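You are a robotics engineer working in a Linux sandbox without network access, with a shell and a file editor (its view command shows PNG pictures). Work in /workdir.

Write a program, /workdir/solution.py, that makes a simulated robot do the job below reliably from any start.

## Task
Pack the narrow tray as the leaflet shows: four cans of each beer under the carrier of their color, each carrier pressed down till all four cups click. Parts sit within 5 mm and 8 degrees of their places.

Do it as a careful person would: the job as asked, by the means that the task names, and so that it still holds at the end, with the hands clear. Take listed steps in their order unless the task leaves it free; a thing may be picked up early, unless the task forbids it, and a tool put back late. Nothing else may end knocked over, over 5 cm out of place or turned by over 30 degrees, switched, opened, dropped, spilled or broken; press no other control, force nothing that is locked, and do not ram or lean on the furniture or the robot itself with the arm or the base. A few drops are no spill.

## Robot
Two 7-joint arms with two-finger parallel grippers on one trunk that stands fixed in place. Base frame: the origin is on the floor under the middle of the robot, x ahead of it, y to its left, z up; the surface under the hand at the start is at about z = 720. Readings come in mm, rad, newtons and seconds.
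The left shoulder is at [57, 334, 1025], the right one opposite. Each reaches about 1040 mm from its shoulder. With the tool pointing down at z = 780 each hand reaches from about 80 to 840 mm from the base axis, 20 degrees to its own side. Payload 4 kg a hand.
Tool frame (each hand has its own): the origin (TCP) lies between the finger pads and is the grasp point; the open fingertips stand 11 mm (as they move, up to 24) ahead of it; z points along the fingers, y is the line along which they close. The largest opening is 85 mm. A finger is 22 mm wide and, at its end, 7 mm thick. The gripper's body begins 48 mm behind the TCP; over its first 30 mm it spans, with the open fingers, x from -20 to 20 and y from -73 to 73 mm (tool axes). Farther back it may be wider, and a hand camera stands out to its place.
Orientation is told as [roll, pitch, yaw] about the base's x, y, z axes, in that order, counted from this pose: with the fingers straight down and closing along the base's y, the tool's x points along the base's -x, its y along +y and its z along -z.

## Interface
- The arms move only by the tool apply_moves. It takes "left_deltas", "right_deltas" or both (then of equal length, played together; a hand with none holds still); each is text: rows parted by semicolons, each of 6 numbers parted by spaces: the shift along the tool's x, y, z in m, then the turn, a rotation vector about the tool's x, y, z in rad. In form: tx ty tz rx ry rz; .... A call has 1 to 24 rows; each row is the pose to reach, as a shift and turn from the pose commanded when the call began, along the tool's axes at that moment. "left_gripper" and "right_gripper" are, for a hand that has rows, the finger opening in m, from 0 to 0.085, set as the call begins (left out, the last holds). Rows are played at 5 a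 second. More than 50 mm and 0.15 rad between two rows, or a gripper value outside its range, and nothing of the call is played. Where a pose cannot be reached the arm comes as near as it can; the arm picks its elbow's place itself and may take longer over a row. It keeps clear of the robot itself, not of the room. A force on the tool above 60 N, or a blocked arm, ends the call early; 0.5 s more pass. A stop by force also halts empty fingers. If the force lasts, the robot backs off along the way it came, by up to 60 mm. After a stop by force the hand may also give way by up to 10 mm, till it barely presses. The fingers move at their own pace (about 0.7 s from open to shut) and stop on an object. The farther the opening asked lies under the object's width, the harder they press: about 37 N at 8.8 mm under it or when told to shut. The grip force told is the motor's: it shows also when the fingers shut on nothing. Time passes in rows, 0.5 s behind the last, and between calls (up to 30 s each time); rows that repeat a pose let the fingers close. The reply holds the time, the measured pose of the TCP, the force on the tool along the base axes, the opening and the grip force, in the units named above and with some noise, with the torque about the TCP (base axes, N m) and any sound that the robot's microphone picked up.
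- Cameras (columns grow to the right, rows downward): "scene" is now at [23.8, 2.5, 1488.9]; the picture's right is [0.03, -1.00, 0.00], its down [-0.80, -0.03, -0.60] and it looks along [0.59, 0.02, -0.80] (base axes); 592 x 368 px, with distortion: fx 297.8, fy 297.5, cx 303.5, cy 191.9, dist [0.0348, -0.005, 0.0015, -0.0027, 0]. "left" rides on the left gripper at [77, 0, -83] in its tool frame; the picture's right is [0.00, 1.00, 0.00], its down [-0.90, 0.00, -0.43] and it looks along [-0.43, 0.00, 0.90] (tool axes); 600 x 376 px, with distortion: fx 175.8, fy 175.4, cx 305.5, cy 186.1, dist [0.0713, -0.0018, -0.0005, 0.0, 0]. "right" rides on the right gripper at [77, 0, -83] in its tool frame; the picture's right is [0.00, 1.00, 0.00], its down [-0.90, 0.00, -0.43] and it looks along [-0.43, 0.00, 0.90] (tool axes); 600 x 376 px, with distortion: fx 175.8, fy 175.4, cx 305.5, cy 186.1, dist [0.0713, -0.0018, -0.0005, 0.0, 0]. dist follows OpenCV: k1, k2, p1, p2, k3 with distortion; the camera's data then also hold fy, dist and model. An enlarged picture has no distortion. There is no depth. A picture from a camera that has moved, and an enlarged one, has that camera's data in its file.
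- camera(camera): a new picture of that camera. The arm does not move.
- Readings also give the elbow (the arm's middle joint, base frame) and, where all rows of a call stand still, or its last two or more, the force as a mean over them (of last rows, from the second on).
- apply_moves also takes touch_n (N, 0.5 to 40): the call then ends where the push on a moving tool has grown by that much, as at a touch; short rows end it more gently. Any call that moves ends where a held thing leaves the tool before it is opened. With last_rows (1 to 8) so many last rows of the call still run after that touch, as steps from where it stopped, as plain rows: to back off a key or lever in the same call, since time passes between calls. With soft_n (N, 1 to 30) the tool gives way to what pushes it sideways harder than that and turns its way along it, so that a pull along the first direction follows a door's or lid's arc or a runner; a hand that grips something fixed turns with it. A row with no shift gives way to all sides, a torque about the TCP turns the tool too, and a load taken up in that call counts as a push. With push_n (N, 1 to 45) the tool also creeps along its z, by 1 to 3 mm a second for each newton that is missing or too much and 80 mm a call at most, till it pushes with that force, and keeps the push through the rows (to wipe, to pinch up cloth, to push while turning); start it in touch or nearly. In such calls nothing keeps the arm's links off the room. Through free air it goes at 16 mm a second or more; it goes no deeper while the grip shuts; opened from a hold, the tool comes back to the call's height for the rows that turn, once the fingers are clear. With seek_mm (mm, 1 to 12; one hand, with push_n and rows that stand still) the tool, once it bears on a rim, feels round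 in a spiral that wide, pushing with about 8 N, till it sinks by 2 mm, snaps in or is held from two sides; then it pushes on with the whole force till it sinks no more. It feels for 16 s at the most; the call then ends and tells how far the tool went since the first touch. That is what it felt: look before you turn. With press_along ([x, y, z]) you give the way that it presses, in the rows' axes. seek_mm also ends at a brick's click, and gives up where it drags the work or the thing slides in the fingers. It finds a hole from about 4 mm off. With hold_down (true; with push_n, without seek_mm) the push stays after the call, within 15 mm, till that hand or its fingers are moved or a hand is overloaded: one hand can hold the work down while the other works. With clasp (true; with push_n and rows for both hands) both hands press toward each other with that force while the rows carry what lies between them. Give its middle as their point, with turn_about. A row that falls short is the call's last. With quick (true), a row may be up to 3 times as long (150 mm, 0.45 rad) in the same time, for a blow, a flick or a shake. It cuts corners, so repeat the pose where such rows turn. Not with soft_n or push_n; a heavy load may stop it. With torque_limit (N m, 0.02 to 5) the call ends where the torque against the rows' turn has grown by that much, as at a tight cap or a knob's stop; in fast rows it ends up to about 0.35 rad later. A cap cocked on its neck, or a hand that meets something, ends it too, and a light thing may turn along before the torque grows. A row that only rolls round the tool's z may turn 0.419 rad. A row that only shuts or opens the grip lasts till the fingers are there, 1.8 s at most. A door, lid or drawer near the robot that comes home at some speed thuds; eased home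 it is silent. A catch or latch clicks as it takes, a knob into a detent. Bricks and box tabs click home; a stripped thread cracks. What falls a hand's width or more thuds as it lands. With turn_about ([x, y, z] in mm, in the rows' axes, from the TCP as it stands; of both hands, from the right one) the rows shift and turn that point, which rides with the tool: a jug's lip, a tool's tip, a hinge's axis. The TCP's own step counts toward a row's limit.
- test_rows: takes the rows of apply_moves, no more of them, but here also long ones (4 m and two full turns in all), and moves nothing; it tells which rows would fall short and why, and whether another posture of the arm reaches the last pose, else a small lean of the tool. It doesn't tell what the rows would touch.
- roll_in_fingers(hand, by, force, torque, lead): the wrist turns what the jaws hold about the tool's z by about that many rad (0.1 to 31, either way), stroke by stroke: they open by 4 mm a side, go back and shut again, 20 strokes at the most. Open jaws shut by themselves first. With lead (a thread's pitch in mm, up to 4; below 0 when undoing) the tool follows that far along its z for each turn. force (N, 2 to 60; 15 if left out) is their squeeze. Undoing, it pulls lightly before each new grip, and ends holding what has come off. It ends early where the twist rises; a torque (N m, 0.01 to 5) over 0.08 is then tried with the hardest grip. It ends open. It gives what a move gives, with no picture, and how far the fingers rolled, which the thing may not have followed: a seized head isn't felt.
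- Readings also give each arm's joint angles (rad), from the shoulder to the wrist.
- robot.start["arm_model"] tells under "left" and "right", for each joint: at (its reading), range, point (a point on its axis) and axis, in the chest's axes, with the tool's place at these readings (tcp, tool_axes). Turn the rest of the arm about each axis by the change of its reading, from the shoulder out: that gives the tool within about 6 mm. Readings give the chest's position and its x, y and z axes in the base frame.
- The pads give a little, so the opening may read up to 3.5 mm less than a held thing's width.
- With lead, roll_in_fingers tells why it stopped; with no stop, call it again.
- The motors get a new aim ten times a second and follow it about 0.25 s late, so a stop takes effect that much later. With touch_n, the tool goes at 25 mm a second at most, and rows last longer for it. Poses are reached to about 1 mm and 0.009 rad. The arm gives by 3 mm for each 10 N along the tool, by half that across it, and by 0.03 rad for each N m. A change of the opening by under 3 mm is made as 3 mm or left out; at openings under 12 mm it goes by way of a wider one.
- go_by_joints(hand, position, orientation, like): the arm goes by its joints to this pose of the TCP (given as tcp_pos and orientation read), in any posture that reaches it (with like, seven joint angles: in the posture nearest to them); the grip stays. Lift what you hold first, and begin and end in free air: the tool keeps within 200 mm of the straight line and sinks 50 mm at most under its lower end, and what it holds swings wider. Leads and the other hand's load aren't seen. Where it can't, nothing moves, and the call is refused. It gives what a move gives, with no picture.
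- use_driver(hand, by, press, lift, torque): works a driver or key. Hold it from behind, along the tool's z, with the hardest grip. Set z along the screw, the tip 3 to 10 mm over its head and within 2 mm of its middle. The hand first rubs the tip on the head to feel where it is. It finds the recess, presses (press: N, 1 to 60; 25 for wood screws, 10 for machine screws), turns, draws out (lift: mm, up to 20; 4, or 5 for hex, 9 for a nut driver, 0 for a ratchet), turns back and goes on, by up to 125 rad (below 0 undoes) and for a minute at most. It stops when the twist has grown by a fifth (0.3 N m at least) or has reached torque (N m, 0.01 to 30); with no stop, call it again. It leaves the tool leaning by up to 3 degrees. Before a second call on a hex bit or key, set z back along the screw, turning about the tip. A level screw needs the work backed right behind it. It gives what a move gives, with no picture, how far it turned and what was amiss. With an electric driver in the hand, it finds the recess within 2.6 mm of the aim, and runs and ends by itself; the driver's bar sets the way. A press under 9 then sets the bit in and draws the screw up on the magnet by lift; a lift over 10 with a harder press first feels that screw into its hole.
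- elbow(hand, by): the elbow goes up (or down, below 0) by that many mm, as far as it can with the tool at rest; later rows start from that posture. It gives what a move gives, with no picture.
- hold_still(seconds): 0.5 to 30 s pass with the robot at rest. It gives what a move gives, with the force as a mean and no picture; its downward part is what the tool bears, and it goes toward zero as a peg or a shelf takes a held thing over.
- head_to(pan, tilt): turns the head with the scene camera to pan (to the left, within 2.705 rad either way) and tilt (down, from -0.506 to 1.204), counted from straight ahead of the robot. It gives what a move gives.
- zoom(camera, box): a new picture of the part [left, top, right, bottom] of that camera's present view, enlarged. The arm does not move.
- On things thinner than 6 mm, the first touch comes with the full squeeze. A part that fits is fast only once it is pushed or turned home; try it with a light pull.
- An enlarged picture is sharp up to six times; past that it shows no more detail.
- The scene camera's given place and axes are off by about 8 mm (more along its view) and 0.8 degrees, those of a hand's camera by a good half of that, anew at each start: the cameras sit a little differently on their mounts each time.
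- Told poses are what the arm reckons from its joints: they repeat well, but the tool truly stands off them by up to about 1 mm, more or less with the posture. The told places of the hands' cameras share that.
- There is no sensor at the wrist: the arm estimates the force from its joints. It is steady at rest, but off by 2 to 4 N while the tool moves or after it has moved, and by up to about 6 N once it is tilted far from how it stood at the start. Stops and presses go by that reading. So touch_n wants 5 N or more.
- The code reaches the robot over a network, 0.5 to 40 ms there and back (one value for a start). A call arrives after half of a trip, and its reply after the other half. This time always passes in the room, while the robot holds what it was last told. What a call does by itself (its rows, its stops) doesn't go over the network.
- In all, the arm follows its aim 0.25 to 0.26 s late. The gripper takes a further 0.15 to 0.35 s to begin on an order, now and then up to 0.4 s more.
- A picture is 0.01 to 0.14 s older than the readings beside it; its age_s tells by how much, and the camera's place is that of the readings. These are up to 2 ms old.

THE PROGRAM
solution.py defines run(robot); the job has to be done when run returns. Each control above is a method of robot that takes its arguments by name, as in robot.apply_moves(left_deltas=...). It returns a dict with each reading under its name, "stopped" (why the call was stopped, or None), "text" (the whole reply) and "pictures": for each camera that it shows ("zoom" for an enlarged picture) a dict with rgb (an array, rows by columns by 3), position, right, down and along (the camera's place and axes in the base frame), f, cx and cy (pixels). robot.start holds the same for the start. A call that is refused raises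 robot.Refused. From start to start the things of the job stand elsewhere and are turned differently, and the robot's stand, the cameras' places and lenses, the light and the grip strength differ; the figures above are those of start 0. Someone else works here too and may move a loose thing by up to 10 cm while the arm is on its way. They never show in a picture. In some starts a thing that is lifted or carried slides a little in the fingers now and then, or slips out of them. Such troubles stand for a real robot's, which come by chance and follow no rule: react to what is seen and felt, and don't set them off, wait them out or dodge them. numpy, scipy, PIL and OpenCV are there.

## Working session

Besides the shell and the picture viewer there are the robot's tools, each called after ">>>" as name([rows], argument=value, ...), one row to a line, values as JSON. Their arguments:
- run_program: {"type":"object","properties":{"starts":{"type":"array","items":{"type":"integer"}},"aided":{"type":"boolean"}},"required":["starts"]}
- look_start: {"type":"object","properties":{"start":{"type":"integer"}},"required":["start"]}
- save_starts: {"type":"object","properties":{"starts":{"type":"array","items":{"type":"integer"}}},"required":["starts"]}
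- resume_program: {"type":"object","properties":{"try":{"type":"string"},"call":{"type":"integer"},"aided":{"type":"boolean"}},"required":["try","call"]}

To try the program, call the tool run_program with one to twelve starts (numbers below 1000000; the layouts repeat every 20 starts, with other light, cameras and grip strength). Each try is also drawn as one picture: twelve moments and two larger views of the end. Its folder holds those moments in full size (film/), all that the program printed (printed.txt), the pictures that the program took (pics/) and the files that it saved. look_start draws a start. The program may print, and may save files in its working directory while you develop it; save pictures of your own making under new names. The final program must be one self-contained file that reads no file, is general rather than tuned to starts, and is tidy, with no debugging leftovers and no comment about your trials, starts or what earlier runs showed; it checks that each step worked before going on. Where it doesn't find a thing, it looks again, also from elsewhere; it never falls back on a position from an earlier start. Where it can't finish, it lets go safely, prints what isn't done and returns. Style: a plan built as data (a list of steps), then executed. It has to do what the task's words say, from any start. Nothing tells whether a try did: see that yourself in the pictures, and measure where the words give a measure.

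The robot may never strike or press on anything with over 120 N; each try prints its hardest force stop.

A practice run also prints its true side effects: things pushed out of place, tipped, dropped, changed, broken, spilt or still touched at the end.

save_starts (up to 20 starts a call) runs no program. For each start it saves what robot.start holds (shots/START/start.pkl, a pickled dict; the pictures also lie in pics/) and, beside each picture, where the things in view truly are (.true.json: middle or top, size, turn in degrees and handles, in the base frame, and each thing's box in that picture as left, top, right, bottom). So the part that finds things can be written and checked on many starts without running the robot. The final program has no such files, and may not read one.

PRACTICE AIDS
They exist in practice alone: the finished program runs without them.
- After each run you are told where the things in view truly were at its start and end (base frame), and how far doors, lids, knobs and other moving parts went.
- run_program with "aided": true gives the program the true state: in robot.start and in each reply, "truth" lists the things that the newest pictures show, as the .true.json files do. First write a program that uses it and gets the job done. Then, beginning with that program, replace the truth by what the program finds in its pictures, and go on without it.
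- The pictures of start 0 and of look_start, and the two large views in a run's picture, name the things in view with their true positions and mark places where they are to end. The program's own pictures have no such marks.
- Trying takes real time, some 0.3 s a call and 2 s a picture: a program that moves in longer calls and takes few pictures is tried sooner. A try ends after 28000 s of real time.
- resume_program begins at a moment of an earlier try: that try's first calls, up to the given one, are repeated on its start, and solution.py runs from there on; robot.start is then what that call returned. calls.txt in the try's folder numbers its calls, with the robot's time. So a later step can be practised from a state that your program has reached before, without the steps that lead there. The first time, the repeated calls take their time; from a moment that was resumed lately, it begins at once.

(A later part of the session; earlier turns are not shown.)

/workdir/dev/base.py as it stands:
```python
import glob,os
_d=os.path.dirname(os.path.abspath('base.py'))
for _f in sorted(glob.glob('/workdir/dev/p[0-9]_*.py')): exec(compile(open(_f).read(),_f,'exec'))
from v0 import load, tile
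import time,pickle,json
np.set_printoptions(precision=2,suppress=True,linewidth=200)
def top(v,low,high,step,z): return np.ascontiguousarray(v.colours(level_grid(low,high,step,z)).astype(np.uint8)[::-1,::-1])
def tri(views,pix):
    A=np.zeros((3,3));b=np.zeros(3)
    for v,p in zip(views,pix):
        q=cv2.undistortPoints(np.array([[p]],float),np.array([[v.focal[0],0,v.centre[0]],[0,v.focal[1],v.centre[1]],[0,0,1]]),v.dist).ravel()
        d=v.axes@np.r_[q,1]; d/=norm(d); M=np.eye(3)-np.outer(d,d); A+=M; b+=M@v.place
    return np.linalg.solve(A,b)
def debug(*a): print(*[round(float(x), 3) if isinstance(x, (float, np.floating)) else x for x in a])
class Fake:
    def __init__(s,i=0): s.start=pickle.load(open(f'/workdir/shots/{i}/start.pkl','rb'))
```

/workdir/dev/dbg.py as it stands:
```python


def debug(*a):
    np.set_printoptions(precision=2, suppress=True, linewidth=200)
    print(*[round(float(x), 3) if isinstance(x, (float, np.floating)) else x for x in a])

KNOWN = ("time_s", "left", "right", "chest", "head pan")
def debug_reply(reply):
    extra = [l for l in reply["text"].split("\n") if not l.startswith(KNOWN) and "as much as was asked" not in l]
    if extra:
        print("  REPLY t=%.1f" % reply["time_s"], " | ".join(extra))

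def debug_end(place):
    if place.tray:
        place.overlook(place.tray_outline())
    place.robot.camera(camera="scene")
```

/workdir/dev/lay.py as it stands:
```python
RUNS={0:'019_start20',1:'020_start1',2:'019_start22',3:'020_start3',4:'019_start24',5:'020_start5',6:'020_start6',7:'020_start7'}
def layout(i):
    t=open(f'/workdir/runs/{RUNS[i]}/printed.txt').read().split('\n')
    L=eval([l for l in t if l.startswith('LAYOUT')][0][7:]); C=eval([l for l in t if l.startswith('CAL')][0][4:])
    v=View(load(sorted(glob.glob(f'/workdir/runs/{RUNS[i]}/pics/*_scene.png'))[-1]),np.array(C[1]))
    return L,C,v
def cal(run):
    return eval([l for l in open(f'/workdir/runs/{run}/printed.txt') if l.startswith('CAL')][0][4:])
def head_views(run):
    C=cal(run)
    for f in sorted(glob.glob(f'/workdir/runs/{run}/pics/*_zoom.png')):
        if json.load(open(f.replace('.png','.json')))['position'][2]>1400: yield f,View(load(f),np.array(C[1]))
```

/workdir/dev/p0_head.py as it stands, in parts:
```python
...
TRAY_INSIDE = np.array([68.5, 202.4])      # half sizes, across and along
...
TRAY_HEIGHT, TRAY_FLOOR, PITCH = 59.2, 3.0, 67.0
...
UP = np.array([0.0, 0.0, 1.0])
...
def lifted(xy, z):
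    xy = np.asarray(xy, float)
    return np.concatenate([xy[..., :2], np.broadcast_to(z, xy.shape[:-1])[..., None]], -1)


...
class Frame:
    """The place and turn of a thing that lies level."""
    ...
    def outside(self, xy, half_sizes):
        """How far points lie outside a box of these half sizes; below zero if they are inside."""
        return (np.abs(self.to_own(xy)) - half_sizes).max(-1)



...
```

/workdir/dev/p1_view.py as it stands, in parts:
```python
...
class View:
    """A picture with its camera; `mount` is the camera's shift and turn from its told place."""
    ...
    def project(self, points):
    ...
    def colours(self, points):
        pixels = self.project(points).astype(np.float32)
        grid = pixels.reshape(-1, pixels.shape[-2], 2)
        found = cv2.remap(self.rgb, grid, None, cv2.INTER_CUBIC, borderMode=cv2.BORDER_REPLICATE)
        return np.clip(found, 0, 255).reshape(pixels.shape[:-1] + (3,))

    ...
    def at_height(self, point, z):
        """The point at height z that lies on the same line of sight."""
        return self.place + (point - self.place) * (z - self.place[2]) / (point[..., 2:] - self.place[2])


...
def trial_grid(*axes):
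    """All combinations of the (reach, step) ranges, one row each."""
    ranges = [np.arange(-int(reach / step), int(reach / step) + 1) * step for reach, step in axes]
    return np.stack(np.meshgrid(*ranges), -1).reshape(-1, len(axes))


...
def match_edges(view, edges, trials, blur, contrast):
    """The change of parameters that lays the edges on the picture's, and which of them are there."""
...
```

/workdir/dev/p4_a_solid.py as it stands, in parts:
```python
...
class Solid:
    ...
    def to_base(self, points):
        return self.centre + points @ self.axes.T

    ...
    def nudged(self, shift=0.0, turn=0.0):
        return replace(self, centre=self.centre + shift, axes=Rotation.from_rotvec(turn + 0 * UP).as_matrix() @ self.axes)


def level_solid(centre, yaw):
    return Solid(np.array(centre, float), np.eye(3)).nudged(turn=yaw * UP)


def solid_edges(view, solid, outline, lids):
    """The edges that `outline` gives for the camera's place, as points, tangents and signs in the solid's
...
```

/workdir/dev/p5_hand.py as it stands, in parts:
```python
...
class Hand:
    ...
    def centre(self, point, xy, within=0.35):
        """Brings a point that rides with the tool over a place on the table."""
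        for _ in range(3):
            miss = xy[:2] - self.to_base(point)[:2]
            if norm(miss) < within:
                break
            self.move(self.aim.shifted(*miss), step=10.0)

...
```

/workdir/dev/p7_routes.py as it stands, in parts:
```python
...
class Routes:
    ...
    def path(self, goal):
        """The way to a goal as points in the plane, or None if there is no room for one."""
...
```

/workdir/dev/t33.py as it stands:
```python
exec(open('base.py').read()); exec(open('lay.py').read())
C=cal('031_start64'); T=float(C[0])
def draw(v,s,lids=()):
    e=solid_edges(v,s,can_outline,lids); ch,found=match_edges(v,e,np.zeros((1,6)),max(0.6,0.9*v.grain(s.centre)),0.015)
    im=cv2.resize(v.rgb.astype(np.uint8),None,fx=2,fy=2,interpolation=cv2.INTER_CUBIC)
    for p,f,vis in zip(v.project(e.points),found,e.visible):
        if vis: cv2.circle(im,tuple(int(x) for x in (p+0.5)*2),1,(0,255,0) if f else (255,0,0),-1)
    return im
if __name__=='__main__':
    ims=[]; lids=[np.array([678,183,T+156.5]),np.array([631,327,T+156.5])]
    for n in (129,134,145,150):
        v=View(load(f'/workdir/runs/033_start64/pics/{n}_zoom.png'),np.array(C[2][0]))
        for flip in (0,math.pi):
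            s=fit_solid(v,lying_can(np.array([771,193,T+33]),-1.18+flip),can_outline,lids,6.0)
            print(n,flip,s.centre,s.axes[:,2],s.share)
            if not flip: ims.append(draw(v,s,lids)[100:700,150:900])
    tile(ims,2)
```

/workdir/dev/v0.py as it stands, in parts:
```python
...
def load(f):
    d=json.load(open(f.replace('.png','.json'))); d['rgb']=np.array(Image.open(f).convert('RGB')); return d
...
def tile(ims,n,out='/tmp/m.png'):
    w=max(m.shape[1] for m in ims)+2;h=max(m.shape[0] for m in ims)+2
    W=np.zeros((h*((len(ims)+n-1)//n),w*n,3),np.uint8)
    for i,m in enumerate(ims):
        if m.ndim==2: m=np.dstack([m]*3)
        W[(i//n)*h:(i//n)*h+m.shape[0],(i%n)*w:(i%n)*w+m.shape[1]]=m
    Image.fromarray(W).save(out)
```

```bash
cd /workdir/dev && cat > p3_leaflet.py <<'EOF'


# ---------------------------------------------------------------- leaflet

LEAFLET_HALF_WIDTH, LEAFLET_DEPTH = 210.0, 195.0
LEAFLET_SLOPE = np.array([160.0, 0.0, 256.0])      # from the middle of its front edge to that of its top


def leaflet_outline(eye):
    corners = [share * LEAFLET_SLOPE + (0, side * LEAFLET_HALF_WIDTH, 0) for share, side in ((0, -1), (0, 1), (1, 1), (1, -1))]
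    for a, b in zip(corners, corners[1:] + corners[:1]):
        yield np.linspace(a, b, 42)[1:-1], np.tile(b - a, (40, 1)), np.zeros(40)


def find_leaflet(view, tray, lids):
    """The leaflet that stands behind the tray, as a frame at the middle of its front edge."""
    fits = []
    for aside, yaw in itertools.product((-130, 0, 130), (-0.16, 0.0, 0.16)):
        leaflet = level_solid(tray.centre + (160, aside, 3 - TRAY_HEIGHT), yaw)
        for search, blur in ((80, 6.0), (10, 3.0)):
            edges = solid_edges(view, leaflet, leaflet_outline, lids)
            edges.design = edges.design[:, [0, 1, 5]] / (1, 1, 4)
            edges.visible &= (tray.outside(view.at_height(edges.points, tray.centre[2]), TRAY_INSIDE) > 10) \
                | (edges.points[:, 2] > tray.centre[2])
            trials = trial_grid((search, 0.7 * blur), (search, 0.7 * blur), (min(search, 18), 0.7 * blur))
            change, found = match_edges(view, edges, trials, blur, 0.02)
            leaflet = leaflet.nudged(lifted(change, 0.0), change[2] / 200 * UP)
        fits.append((found.sum(), Frame(leaflet.centre, leaflet.yaw)))
    debug("leaflet", sorted(f[0] for f in fits))
    return max(fits, key=lambda fit: fit[0])[1]
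EOF
cat > t38.py <<'EOF'
exec(open('t33.py').read().split("if __name__")[0])
import re
num=lambda l:list(map(float,re.findall(r"-?\d+\.?\d*",l)))
ims=[]
for d in sorted(glob.glob('/workdir/runs/0*_start*')):
    run=os.path.basename(d)
    try:
        L=open(d+'/printed.txt').read().split('\n'); C=cal(run); T=float(C[0])
        n=num([l for l in L if l.startswith('survey tray')][0]); tray=Frame(np.array(n[:3]),math.radians(n[3]))
        n=num([l for l in L if l.startswith('survey cans')][0]); lids=list(lifted(np.reshape(n[1:],(-1,2)),T+156.5))
        v=View(load(sorted(glob.glob(d+'/pics/*_scene.png'))[1]),np.array(C[1]))
    except Exception as e: continue
    t=time.time(); f=find_leaflet(v,tray,lids); print(run,f.centre,round(math.degrees(f.yaw),1),round(time.time()-t,1))
    im=v.rgb.astype(np.uint8).copy(); e=solid_edges(v,level_solid(f.centre,f.yaw),leaflet_outline,lids)
    for p in v.project(e.points[::3]): cv2.circle(im,tuple(np.rint(p).astype(int).tolist()),1,(255,0,0),-1)
    m=v.project(e.points).mean(0).astype(int); ims.append(im[max(m[1]-80,0):m[1]+80,m[0]-100:m[0]+100])
tile(ims,6)
EOF
python3 t38.py
```

```text
leaflet [np.int64(31), np.int64(37), np.int64(46), np.int64(55), np.int64(56), np.int64(62), np.int64(63), np.int64(70), np.int64(77)]
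014_start0 [705.25  28.25 723.01] 2.7 0.3
leaflet [np.int64(48), np.int64(73), np.int64(74), np.int64(79), np.int64(88), np.int64(122), np.int64(124), np.int64(127), np.int64(131)]
014_start2 [ 830.55 -117.43  723.13] -0.9 0.3
leaflet [np.int64(37), np.int64(45), np.int64(56), np.int64(63), np.int64(65), np.int64(76), np.int64(79), np.int64(117), np.int64(118)]
014_start4 [ 748.95 -195.2   723.57] 5.9 0.3
leaflet [np.int64(35), np.int64(35), np.int64(38), np.int64(50), np.int64(54), np.int64(58), np.int64(59), np.int64(80), np.int64(86)]
019_start20 [703.7   27.7  722.75] 2.7 0.3
leaflet [np.int64(43), np.int64(51), np.int64(84), np.int64(85), np.int64(88), np.int64(88), np.int64(133), np.int64(135), np.int64(136)]
019_start22 [ 830.09 -119.1   722.87] -1.2 0.3
leaflet [np.int64(39), np.int64(39), np.int64(51), np.int64(52), np.int64(57), np.int64(71), np.int64(76), np.int64(127), np.int64(130)]
019_start24 [ 748.07 -194.37  722.81] 6.1 0.3
leaflet [np.int64(46), np.int64(56), np.int64(62), np.int64(63), np.int64(67), np.int64(76), np.int64(93), np.int64(117), np.int64(121)]
020_start1 [661.67  23.06 722.83] -3.4 0.3
leaflet [np.int64(43), np.int64(56), np.int64(61), np.int64(63), np.int64(70), np.int64(101), np.int64(105), np.int64(105), np.int64(106)]
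020_start3 [666.55 138.21 722.87] 0.1 0.3
leaflet [np.int64(32), np.int64(60), np.int64(75), np.int64(81), np.int64(84), np.int64(85), np.int64(87), np.int64(115), np.int64(116)]
020_start5 [676.91 -30.47 723.03] -1.3 0.3
leaflet [np.int64(39), np.int64(41), np.int64(47), np.int64(66), np.int64(75), np.int64(76), np.int64(77), np.int64(102), np.int64(107)]
020_start6 [675.78 -55.52 722.26] 7.2 0.3
leaflet [np.int64(37), np.int64(46), np.int64(50), np.int64(82), np.int64(84), np.int64(88), np.int64(92), np.int64(134), np.int64(134)]
020_start7 [645.5   69.25 723.04] 4.8 0.3
leaflet [np.int64(31), np.int64(41), np.int64(48), np.int64(52), np.int64(54), np.int64(58), np.int64(65), np.int64(70), np.int64(76)]
021_start0 [705.24  28.58 722.41] 2.8 0.3
leaflet [np.int64(45), np.int64(47), np.int64(58), np.int64(69), np.int64(76), np.int64(85), np.int64(89), np.int64(113), np.int64(116)]
021_start1 [661.83  22.92 722.46] -3.4 0.3
leaflet [np.int64(51), np.int64(84), np.int64(87), np.int64(89), np.int64(90), np.int64(92), np.int64(126), np.int64(129), np.int64(132)]
021_start2 [ 830.53 -117.28  722.91] -0.7 0.3
leaflet [np.int64(44), np.int64(52), np.int64(60), np.int64(62), np.int64(70), np.int64(101), np.int64(105), np.int64(106), np.int64(106)]
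021_start3 [666.38 138.22 722.91] 0.1 0.3
leaflet [np.int64(46), np.int64(47), np.int64(51), np.int64(55), np.int64(64), np.int64(69), np.int64(76), np.int64(117), np.int64(121)]
021_start4 [ 748.66 -194.95  723.15] 6.1 0.3
leaflet [np.int64(41), np.int64(46), np.int64(50), np.int64(55), np.int64(79), np.int64(80), np.int64(85), np.int64(110), np.int64(112)]
021_start5 [676.92 -30.92 722.75] -1.3 0.3
leaflet [np.int64(41), np.int64(45), np.int64(46), np.int64(65), np.int64(71), np.int64(78), np.int64(78), np.int64(106), np.int64(110)]
021_start6 [676.38 -55.47 721.81] 7.1 0.3
leaflet [np.int64(37), np.int64(50), np.int64(53), np.int64(79), np.int64(87), np.int64(88), np.int64(89), np.int64(134), np.int64(136)]
021_start7 [645.41  69.86 723.04] 4.8 0.3
leaflet [np.int64(32), np.int64(47), np.int64(48), np.int64(52), np.int64(53), np.int64(55), np.int64(55), np.int64(92), np.int64(94)]
029_start40 [704.15  27.41 721.94] 2.5 0.3
leaflet [np.int64(39), np.int64(42), np.int64(81), np.int64(81), np.int64(89), np.int64(93), np.int64(93), np.int64(114), np.int64(117)]
029_start41 [663.9   21.01 722.92] -3.7 0.3
leaflet [np.int64(36), np.int64(51), np.int64(62), np.int64(77), np.int64(81), np.int64(81), np.int64(118), np.int64(118), np.int64(119)]
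029_start42 [ 831.09 -117.64  722.38] -0.9 0.3
leaflet [np.int64(31), np.int64(56), np.int64(67), np.int64(71), np.int64(77), np.int64(93), np.int64(105), np.int64(106), np.int64(107)]
029_start43 [667.65 136.46 723.48] 0.4 0.3
leaflet [np.int64(37), np.int64(40), np.int64(46), np.int64(50), np.int64(58), np.int64(69), np.int64(76), np.int64(109), np.int64(110)]
029_start44 [ 749.11 -195.25  722.72] 6.1 0.3
leaflet [np.int64(47), np.int64(48), np.int64(65), np.int64(76), np.int64(77), np.int64(77), np.int64(77), np.int64(109), np.int64(110)]
029_start45 [676.98 -28.77 722.95] -1.2 0.3
leaflet [np.int64(34), np.int64(34), np.int64(39), np.int64(54), np.int64(60), np.int64(69), np.int64(73), np.int64(108), np.int64(114)]
029_start46 [675.59 -54.93 722.35] 7.2 0.3
leaflet [np.int64(36), np.int64(49), np.int64(57), np.int64(72), np.int64(72), np.int64(78), np.int64(82), np.int64(106), np.int64(108)]
029_start47 [645.31  69.36 723.22] 4.9 0.3
leaflet [np.int64(33), np.int64(39), np.int64(43), np.int64(45), np.int64(46), np.int64(52), np.int64(53), np.int64(91), np.int64(92)]
031_start60 [703.95  28.03 723.1 ] 2.6 0.3
leaflet [np.int64(34), np.int64(45), np.int64(56), np.int64(79), np.int64(84), np.int64(86), np.int64(94), np.int64(116), np.int64(118)]
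031_start61 [663.74  20.92 722.92] -3.6 0.3
leaflet [np.int64(40), np.int64(45), np.int64(71), np.int64(80), np.int64(81), np.int64(82), np.int64(134), np.int64(135), np.int64(138)]
031_start62 [ 830.43 -118.9   723.42] -0.9 0.3
leaflet [np.int64(32), np.int64(43), np.int64(65), np.int64(69), np.int64(75), np.int64(101), np.int64(104), np.int64(108), np.int64(113)]
031_start63 [665.54 135.94 722.99] 0.3 0.3
leaflet [np.int64(41), np.int64(49), np.int64(58), np.int64(58), np.int64(58), np.int64(82), np.int64(82), np.int64(124), np.int64(130)]
031_start64 [ 749.36 -196.65  723.63] 6.2 0.3
leaflet [np.int64(30), np.int64(71), np.int64(71), np.int64(76), np.int64(83), np.int64(84), np.int64(89), np.int64(119), np.int64(120)]
031_start65 [676.07 -28.48 723.29] -1.4 0.3
leaflet [np.int64(36), np.int64(38), np.int64(39), np.int64(55), np.int64(56), np.int64(66), np.int64(70), np.int64(114), np.int64(115)]
031_start66 [674.84 -55.52 722.64] 7.4 0.3
leaflet [np.int64(33), np.int64(37), np.int64(53), np.int64(60), np.int64(83), np.int64(84), np.int64(88), np.int64(115), np.int64(117)]
031_start67 [646.69  70.4  722.95] 5.0 0.3<string>:1: SyntaxWarning: 'float' object is not subscriptable; perhaps you missed a comma?
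<string>:1: SyntaxWarning: 'float' object is not subscriptable; perhaps you missed a comma?
```

View /tmp/m.png

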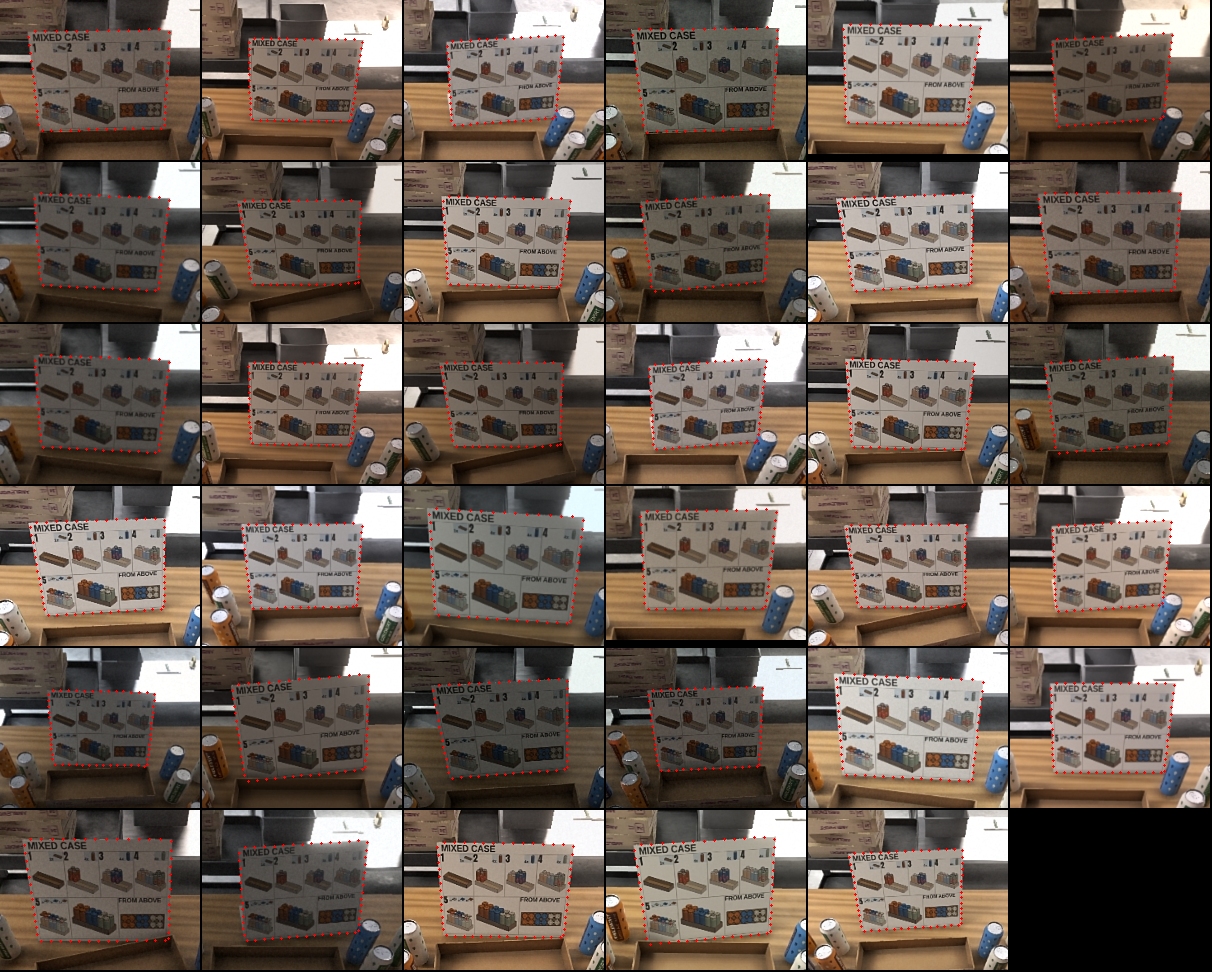

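```bash
cd /workdir/dev && cat > t39.py <<'EOF'
exec(open('t33.py').read().split("if __name__")[0])
import re
num=lambda l:list(map(float,re.findall(r"-?\d+\.?\d*",l)))
debug=lambda *a:None
ims=[]
for run in ('031_start60','031_start64','031_start63','031_start66'):
    d='/workdir/runs/'+run
    L=open(d+'/printed.txt').read().split('\n'); C=cal(run); T=float(C[0])
    n=num([l for l in L if l.startswith('survey tray')][0]); tray=Frame(np.array(n[:3]),math.radians(n[3]))
    n=num([l for l in L if l.startswith('survey cans')][0]); lids=list(lifted(np.reshape(n[1:],(-1,2)),T+156.5))
    v=View(load(sorted(glob.glob(d+'/pics/*_scene.png'))[1]),np.array(C[1]))
    f=find_leaflet(v,tray,lids); s=level_solid(f.centre,f.yaw)
    U,Y=np.meshgrid(np.arange(1,0,-1/400),np.arange(210,-210,-0.75),indexing='ij')
    P=U[...,None]*LEAFLET_SLOPE+Y[...,None]*[0,1,0]
    im=np.clip(v.colours(s.to_base(P))*1.4,0,255).astype(np.uint8).copy()
    for y in (-86,-130,-174): cv2.rectangle(im,(int((210-y-16)/0.75),int(400*(1-0.22-0.055))),(int((210-y+16)/0.75),int(400*(1-0.22+0.055))),(255,0,0),1)
    ims.append(im)
tile(ims,2)
EOF
python3 t39.py
```

```text
(no output)
```

View /tmp/m.png

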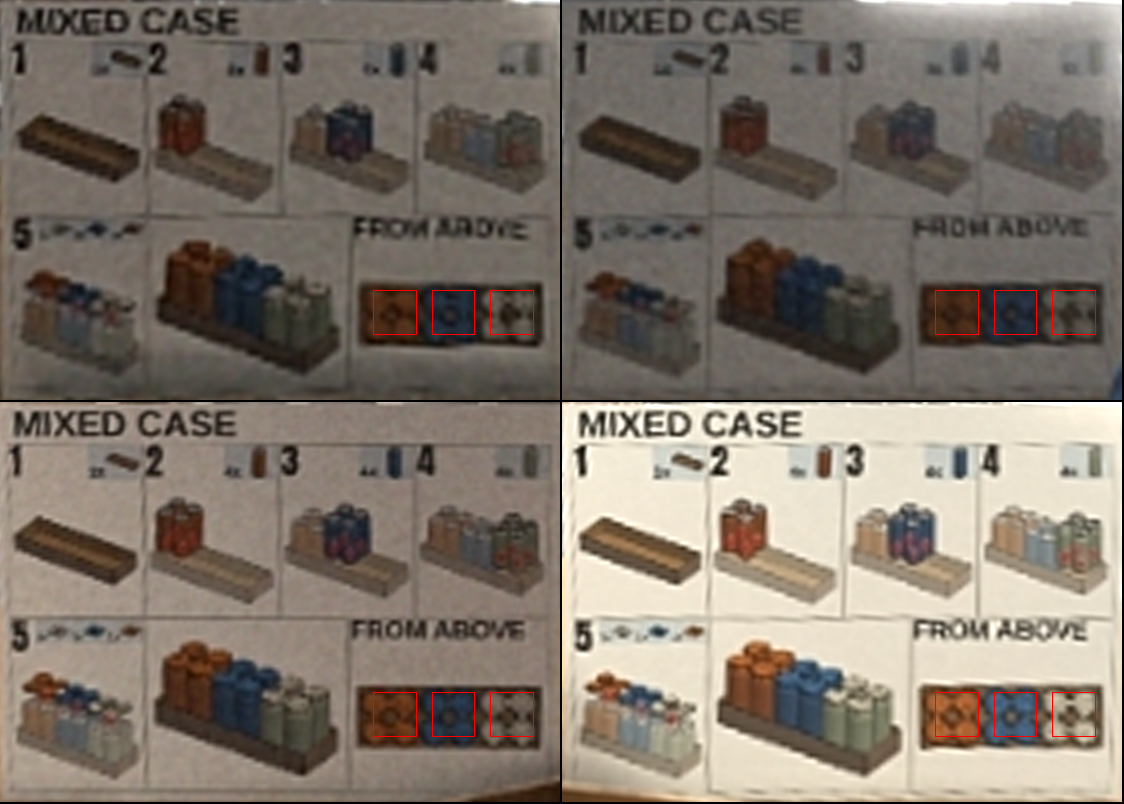

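```bash
cd /workdir/dev; wc -l p[0-9]_*.py dbg.py; cat build.sh; cat p0_head.py p1_view.py p2_lid.py
```

```text
   80 p0_head.py
  183 p1_view.py
   80 p2_lid.py
   30 p3_leaflet.py
   75 p3_tray.py
   73 p4_a_solid.py
   49 p4_carrier.py
   60 p4_fallen.py
  220 p5_hand.py
  290 p6_cell.py
   68 p7_routes.py
  334 p8_cans.py
    3 p8_lying.py
  203 p9_carriers.py
   75 p9_plan.py
   16 dbg.py
 1839 total
#!/bin/bash
cd /workdir/dev; cat p[0-9]_*.py dbg.py "$@" > ../solution.py; python3 -c "import ast;ast.parse(open('/workdir/solution.py').read())"
"""Pack a mixed case: twelve cans into the tray as the leaflet shows, then a carrier on each four.

Lengths are in mm and angles in rad, in the robot's base frame unless told otherwise.
"""
import itertools
import math
from dataclasses import dataclass, replace
from typing import Callable

import cv2
import numpy as np
from scipy import ndimage, sparse
from scipy.optimize import least_squares
from scipy.sparse.csgraph import dijkstra
from scipy.spatial.transform import Rotation

BEERS = ("orange", "blue", "white")        # from left to right, as the leaflet shows them
CAN_RADIUS, CAN_HEIGHT = 33.0, 156.5
RIM_RADIUS, PANEL_RADIUS, PANEL_DEPTH = 25.65, 23.15, 4.1
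TRAY_INSIDE = np.array([68.5, 202.4])      # half sizes, across and along
TRAY_WALLS = np.array([3.0, 5.5])
TRAY_HEIGHT, TRAY_FLOOR, PITCH = 59.2, 3.0, 67.0
CUP_RADIUS, CUP_SHOULDER, SKIRT_RADIUS, SKIRT_DEPTH = 30.3, 1.0, 31.5, 10.0
DISC_RADIUS, RING_BORE, RING_RADIUS, RING_HEIGHT = 24.0, 13.4, 17.8, 12.1
CUP_OVER_LID, CLICK_TRAVEL = 4.6, 1.4      # a cup's top over its can's lid, and how far it sinks
RACK_SIZE, RACK_CUP_HEIGHT = np.array([66.0, 242.0]), 31.0
CORNERS = np.array([[1, 1], [-1, 1], [-1, -1], [1, -1]]) * PITCH / 2
UP = np.array([0.0, 0.0, 1.0])


def unit(angle):
    return np.stack([np.cos(angle), np.sin(angle)], -1)


def lifted(xy, z):
    xy = np.asarray(xy, float)
    return np.concatenate([xy[..., :2], np.broadcast_to(z, xy.shape[:-1])[..., None]], -1)


def norm(v):
    return np.linalg.norm(v, axis=-1)


def turned(xy, angle):
    c, s = math.cos(angle), math.sin(angle)
    return np.asarray(xy, float) @ np.array([[c, s], [-s, c]])


def bearing(v):
    return math.atan2(v[1], v[0])


def wrapped(angle, period=2 * math.pi):
    return (angle + period / 2) % period - period / 2


@dataclass
class Frame:
    """The place and turn of a thing that lies level."""
    centre: np.ndarray
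    yaw: float

    def to_base(self, xy):
        return self.centre[:2] + turned(xy, self.yaw)

    def to_own(self, xy):
        return turned(np.asarray(xy)[..., :2] - self.centre[:2], -self.yaw)

    def outside(self, xy, half_sizes):
        """How far points lie outside a box of these half sizes; below zero if they are inside."""
        return (np.abs(self.to_own(xy)) - half_sizes).max(-1)



def fitted_frame(owns, points, z):
    """The frame in which the points lie most nearly at the places `owns`."""
    owns, points = np.asarray(owns), np.asarray(points)[:, :2]
    products = (owns - owns.mean(0)).T @ (points - points.mean(0))
    yaw = math.atan2(products[0, 1] - products[1, 0], np.trace(products))
    return Frame(lifted(points.mean(0) - turned(owns.mean(0), yaw), z), yaw)

# ---------------------------------------------------------------- pictures

class View:
    """A picture with its camera; `mount` is the camera's shift and turn from its told place."""

    def __init__(self, picture, mount=np.zeros(6)):
        self.rgb = np.asarray(picture["rgb"], np.float32)
        self.size = np.array(self.rgb.shape[1::-1])
        self.told_place = np.array(picture["position"], float)
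        self.told_axes = Rotation.from_matrix(
            np.array([picture["right"], picture["down"], picture["along"]], float).T).as_matrix()
        self.focal = np.array([picture["f"], picture.get("fy", picture["f"])], float)
        self.centre = np.array([picture["cx"], picture["cy"]], float)
        self.dist = np.array(picture.get("dist", np.zeros(5)), float)
        self.gripper = None
        self.remount(mount)

    def remount(self, mount):
        self.place = self.told_place + self.told_axes @ mount[:3]
        self.axes = self.told_axes @ Rotation.from_rotvec(mount[3:]).as_matrix()

    def project(self, points):
        local = (np.asarray(points, float) - self.place) @ self.axes
        depth = np.maximum(local[..., 2], 1e-3)
        x, y = np.clip(local[..., 0] / depth, -3, 3), np.clip(local[..., 1] / depth, -3, 3)
        k1, k2, p1, p2, k3 = self.dist
        r = x * x + y * y
        gain = 1 + r * (k1 + r * (k2 + r * k3))
        bent = np.stack([x * gain + 2 * p1 * x * y + p2 * (r + 2 * x * x),
                         y * gain + p1 * (r + 2 * y * y) + 2 * p2 * x * y], -1)
        return np.where(r[..., None] < 6, bent * self.focal + self.centre, -1e4)

    def shows(self, points, border=2):
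        pixels = self.project(points)
        return np.all((pixels >= border) & (pixels <= self.size - 1 - border), -1)

    def sees(self, points, lids=()):
        """Which points are in the picture, hidden neither by the cans under these lids nor by the
        camera's own gripper."""
        clear, rays = self.shows(points, 4), self.place - points
        for lid in lids:
            ends = np.clip((lid[2] - np.array([[CAN_HEIGHT], [0]]) - points[:, 2]) / rays[:, 2], 0, 1)
            along = ((lid - points)[:, :2] * rays[:, :2]).sum(1) / np.maximum(norm(rays[:, :2]) ** 2, 1e-6)
            nearest = points + np.clip(along, *ends)[:, None] * rays
            clear &= (norm((nearest - lid)[:, :2]) > CAN_RADIUS + 1.5) | (points[:, 2] > lid[2] - 10)
        if self.gripper:
            place, axes, boxes = self.gripper
            starts, rays = (points - place) @ axes, rays @ axes + 1e-9
            for box in boxes:
                cuts = (box[:, None] + np.array([-3, 3])[:, None, None] - starts) / rays
                clear &= np.maximum(cuts.min(0).max(1), 0) > np.minimum(cuts.max(0).min(1), 1)
        return clear

    def colours(self, points):
        pixels = self.project(points).astype(np.float32)
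        grid = pixels.reshape(-1, pixels.shape[-2], 2)
        found = cv2.remap(self.rgb, grid, None, cv2.INTER_CUBIC, borderMode=cv2.BORDER_REPLICATE)
        return np.clip(found, 0, 255).reshape(pixels.shape[:-1] + (3,))

    def grain(self, point):
        """The mm that one pixel covers at this point."""
        return ((point - self.place) @ self.axes[:, 2]) / self.focal[0]

    def at_height(self, point, z):
        """The point at height z that lies on the same line of sight."""
        return self.place + (point - self.place) * (z - self.place[2]) / (point[..., 2:] - self.place[2])


def level_grid(low, high, step, z):
    xs, ys = np.arange(low[0], high[0], step), np.arange(low[1], high[1], step)
    return lifted(np.stack(np.meshgrid(xs, ys, indexing="ij"), -1), z)


def peaks(score, spacing, least, most):
    found = np.argwhere((score == ndimage.maximum_filter(score, spacing)) & (score > least))
    return sorted(map(tuple, found), key=lambda at: -score[at])[:most]


def crest(profiles):
    """For each row the place of its highest value, to a fraction of a sample, and that value."""
    rows = np.arange(len(profiles))
    at = np.clip(profiles.argmax(1), 1, profiles.shape[1] - 2)
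    left, mid, right = profiles[rows, at - 1], profiles[rows, at], profiles[rows, at + 1]
    bend = np.minimum(left - 2 * mid + right, -1e-9)
    return at + np.clip(0.5 * (left - right) / bend, -1, 1), mid


def robust_solve(design, values, weights, scale):
    """Weighted least squares that drops outliers; gives the solution and the residuals."""
    trust = weights
    for width in (3.0, 2.0, 1.5, 1.0, 1.0, 1.0):
        root = np.sqrt(trust)
        solution = np.linalg.lstsq(design * root[:, None], values * root, rcond=None)[0]
        residuals = values - design @ solution
        trust = weights / (1 + (residuals / (width * scale)) ** 2) ** 2
    return solution, residuals


def circle_votes(image, valid, step, radii):
    """How well the edges round each pixel line up with circles of these radii (1 at best)."""
    smooth = cv2.GaussianBlur(np.log(image + 12), (0, 0), 0.8)
    down, across = cv2.Sobel(smooth, cv2.CV_32F, 0, 1), cv2.Sobel(smooth, cv2.CV_32F, 1, 0)
    power = (down ** 2 + across ** 2).sum(-1) + 0.15
    stretch = (down ** 2 - across ** 2).sum(-1) / power * valid
    shear = (2 * down * across).sum(-1) / power * valid
    reach = int(radii[1] / step) + 1
    i, j = np.mgrid[-reach:reach + 1, -reach:reach + 1]
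    ring = (np.hypot(i, j) * step >= radii[0]) & (np.hypot(i, j) * step <= radii[1])
    ring, twice = ring / ring.sum(), 2 * np.arctan2(j, i)
    return (cv2.filter2D(stretch, -1, ring * np.cos(twice), borderType=cv2.BORDER_CONSTANT)
            + cv2.filter2D(shear, -1, ring * np.sin(twice), borderType=cv2.BORDER_CONSTANT))


def warmth(rgb):
    return math.log((rgb[0] + 4) / (rgb[2] + 4))


def colour_name(rgb, least_orange):
    return "orange" if warmth(rgb) > least_orange else "blue" if warmth(rgb) < -0.25 else "white"


def trial_grid(*axes):
    """All combinations of the (reach, step) ranges, one row each."""
    ranges = [np.arange(-int(reach / step), int(reach / step) + 1) * step for reach, step in axes]
    return np.stack(np.meshgrid(*ranges), -1).reshape(-1, len(axes))


@dataclass
class Edges:
    """Points on a model's level edges. Along `normals` it gets brighter (sign 1), darker (-1) or
    just changes (0); `design` tells how far each point moves that way with each parameter."""
    points: np.ndarray
    normals: np.ndarray
    signs: np.ndarray
    design: np.ndarray
    visible: np.ndarray


def match_edges(view, edges, trials, blur, contrast):
    """The change of parameters that lays the edges on the picture's, and which of them are there."""
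    points, normals, signs, design = (part[edges.visible] for part in
                                      (edges.points, edges.normals, edges.signs, edges.design))
    found = np.zeros(len(edges.points), bool)
    if len(points) < 20:
        return np.zeros(design.shape[1]), found
    expected, step = trials @ design.T, blur / 3
    count = int((np.abs(expected).max() + 5 * blur) / step)
    offsets = np.arange(-count, count + 1) * step
    samples = points[:, None] + lifted(normals, 0.0)[:, None] * offsets[None, :, None]
    colours = view.colours(samples)
    slope = ndimage.gaussian_filter1d(colours, 3, axis=1, order=1) * 3
    response = np.where(signs[:, None] == 0, np.sqrt((slope ** 2).mean(-1)), slope.mean(-1) * signs[:, None])
    level = ndimage.gaussian_filter1d(colours.mean(-1), 6, axis=1) + 12
    inside = view.shows(samples, 4)
    strongest = ndimage.maximum_filter1d(np.abs(response), 15, axis=1) + 1e-6
    vote = np.tanh(strongest / level / (2 * contrast)) * response / strongest * inside
    rows = np.arange(len(points))
    columns = np.rint(expected / step).astype(int) + count
    change = trials[vote[rows, columns].sum(1).argmax()]
    for _ in range(2):
        middle = np.clip(np.rint(design @ change / step).astype(int) + count, 5, 2 * count - 5)
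        at, strength = crest(response[rows[:, None], middle[:, None] + np.arange(-5, 6)])
        weights = np.clip(strength / level[rows, middle] / (2 * contrast), 0, 1)
        weights *= inside[rows, middle] & (np.abs(at - 5) < 4.5)
        misses = (middle + at - 5 - count) * step - design @ change
        more, residuals = robust_solve(np.r_[design, 0.3 * np.eye(len(change))], np.r_[misses, 0 * change],
                                       np.r_[weights, np.ones(len(change))], 0.8 * blur)
        change = change + more
    found[edges.visible] = (np.abs(residuals[:len(points)]) < 0.8 * blur) & (weights > 0.5)
    return change, found


def joined(parts):
    return Edges(*(np.concatenate([getattr(part, name) for part in parts])
                   for name in ("points", "normals", "signs", "design", "visible")))


def rigid_design(points, normals, centre, arm):
    """Edge motion for a shift in x, a shift in y and a turn that moves a point at `arm` by 1 mm."""
    levers = (points - centre)[:, :2] / arm
    return np.c_[normals, levers[:, 0] * normals[:, 1] - levers[:, 1] * normals[:, 0]]


# ---------------------------------------------------------------- cans

@dataclass
class Lid:
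    centre: np.ndarray
    scale: float
    share: float
    colour: str


def lid_edges(view, centre, scale=1.0, spread=0.0):
    """The two circles that bound the dark band between a lid's rim and its sunken panel, and the
    band's apparent width; the parameters are x, y, the radius and a widening of the band."""
    ways = np.tile(unit(np.linspace(0, 2 * math.pi, 60, endpoint=False)), (2, 1))
    signs = np.repeat([1.0, -1.0], 60)
    radii = np.where(signs > 0, RIM_RADIUS, PANEL_RADIUS)
    points = lifted(centre[:2] + ways * (radii * scale + signs * spread)[:, None],
                    centre[2] - PANEL_DEPTH * scale * (signs < 0))
    away = (centre[:2] - view.place[:2]) / max(view.place[2] - centre[2], 1.0)
    band = RIM_RADIUS - PANEL_RADIUS + PANEL_DEPTH * ways @ away
    plain = band > max(0.6, 0.9 * view.grain(centre))
    return Edges(points, ways, signs, np.c_[ways, radii / RIM_RADIUS, signs], plain), band


def fit_lid(view, guess, search=4.0):
    """The lid near `guess`, or None. It is taken to lie at the guess's height; its `scale` is over
    1 if it is nearer than that."""
    centre, scale, spread = np.array(guess, float), 1.0, 0.0
    blur, step = max(0.45, 0.9 * view.grain(centre)), max(0.7, search / 12)
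    for trials in (trial_grid((search, step), (search, step), (2.1, 0.7), (0, 1)), np.zeros((1, 4))):
        edges, band = lid_edges(view, centre, scale, spread)
        wanted = edges.visible
        edges.visible = wanted & view.shows(edges.points, 4)
        change, found = match_edges(view, edges, trials, blur, 0.03)
        centre[:2] += change[:2]
        scale, spread = scale + change[2] / RIM_RADIUS, spread + change[3]
    ways, share = edges.normals, found.sum() / max(wanted.sum(), 1)
    if share < 0.6 or abs(scale - 1) > 0.12 or abs(spread) > 1.5 * blur:
        return None
    wide = wanted & (band >= np.median(band))
    panel = np.median(view.colours(lifted(centre[:2] + ways[wide] * 18.5 * scale, centre[2] - PANEL_DEPTH)), 0)
    groove = np.median(view.colours(lifted(centre[:2] + ways[wide] * 24.3 * scale, centre[2] - 2)))
    if abs(warmth(panel)) > 0.45 or groove > 0.8 * panel.mean():
        return None
    facing = ways[band <= np.percentile(band, 35)]
    shoulder = view.colours(lifted(centre[:2] + facing * 30.5 * scale, centre[2] - 12))
    return Lid(centre, scale, share, colour_name(np.median(shoulder, 0), 0.6))


def find_lids(view, low, high, z, least_share=0.8):
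    """All lids of standing cans that the view shows within a box of the table."""
    step = 1.5
    grid = level_grid(low, high, step, z)
    valid = view.shows(grid).astype(np.float32)
    votes = circle_votes(view.colours(grid), valid, step, (22.0, 28.0))
    lids = []
    for at in peaks(votes * valid, 15, 0.22, 40):
        lid = fit_lid(view, grid[at], 6.0)
        if lid and lid.share > least_share and all(norm(lid.centre - other.centre) > 40 for other in lids):
            lids.append(lid)
    return lids


def lid_drop(view, centre, most=26.0):
    """How far straight below `centre` a close view shows a lid; None if it shows none there."""
    across, fits = unit(bearing(centre - view.place) + math.pi / 2), []
    for drop in np.arange(0.0, most, 4.0):
        for trials in (trial_grid((2.5, 0.25), (0.5, 0.25), (0, 1)), np.zeros((1, 3))):
            edges = lid_edges(view, centre - drop * UP)[0]
            rays = view.place - edges.points
            edges.design = np.c_[(rays[:, :2] * edges.normals).sum(1) / rays[:, 2], edges.normals @ across, edges.signs]
            edges.signs = np.maximum(edges.signs, 0)
            edges.visible &= view.shows(edges.points, 4)
            change, found = match_edges(view, edges, trials, 0.5, 0.02)
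            drop += change[0]
        fits.append((found.sum() / max(edges.visible.sum(), 40), drop))
    share, drop = max(fits)
    debug("lid_drop", share, drop)
    return drop if share > 0.45 else None
```

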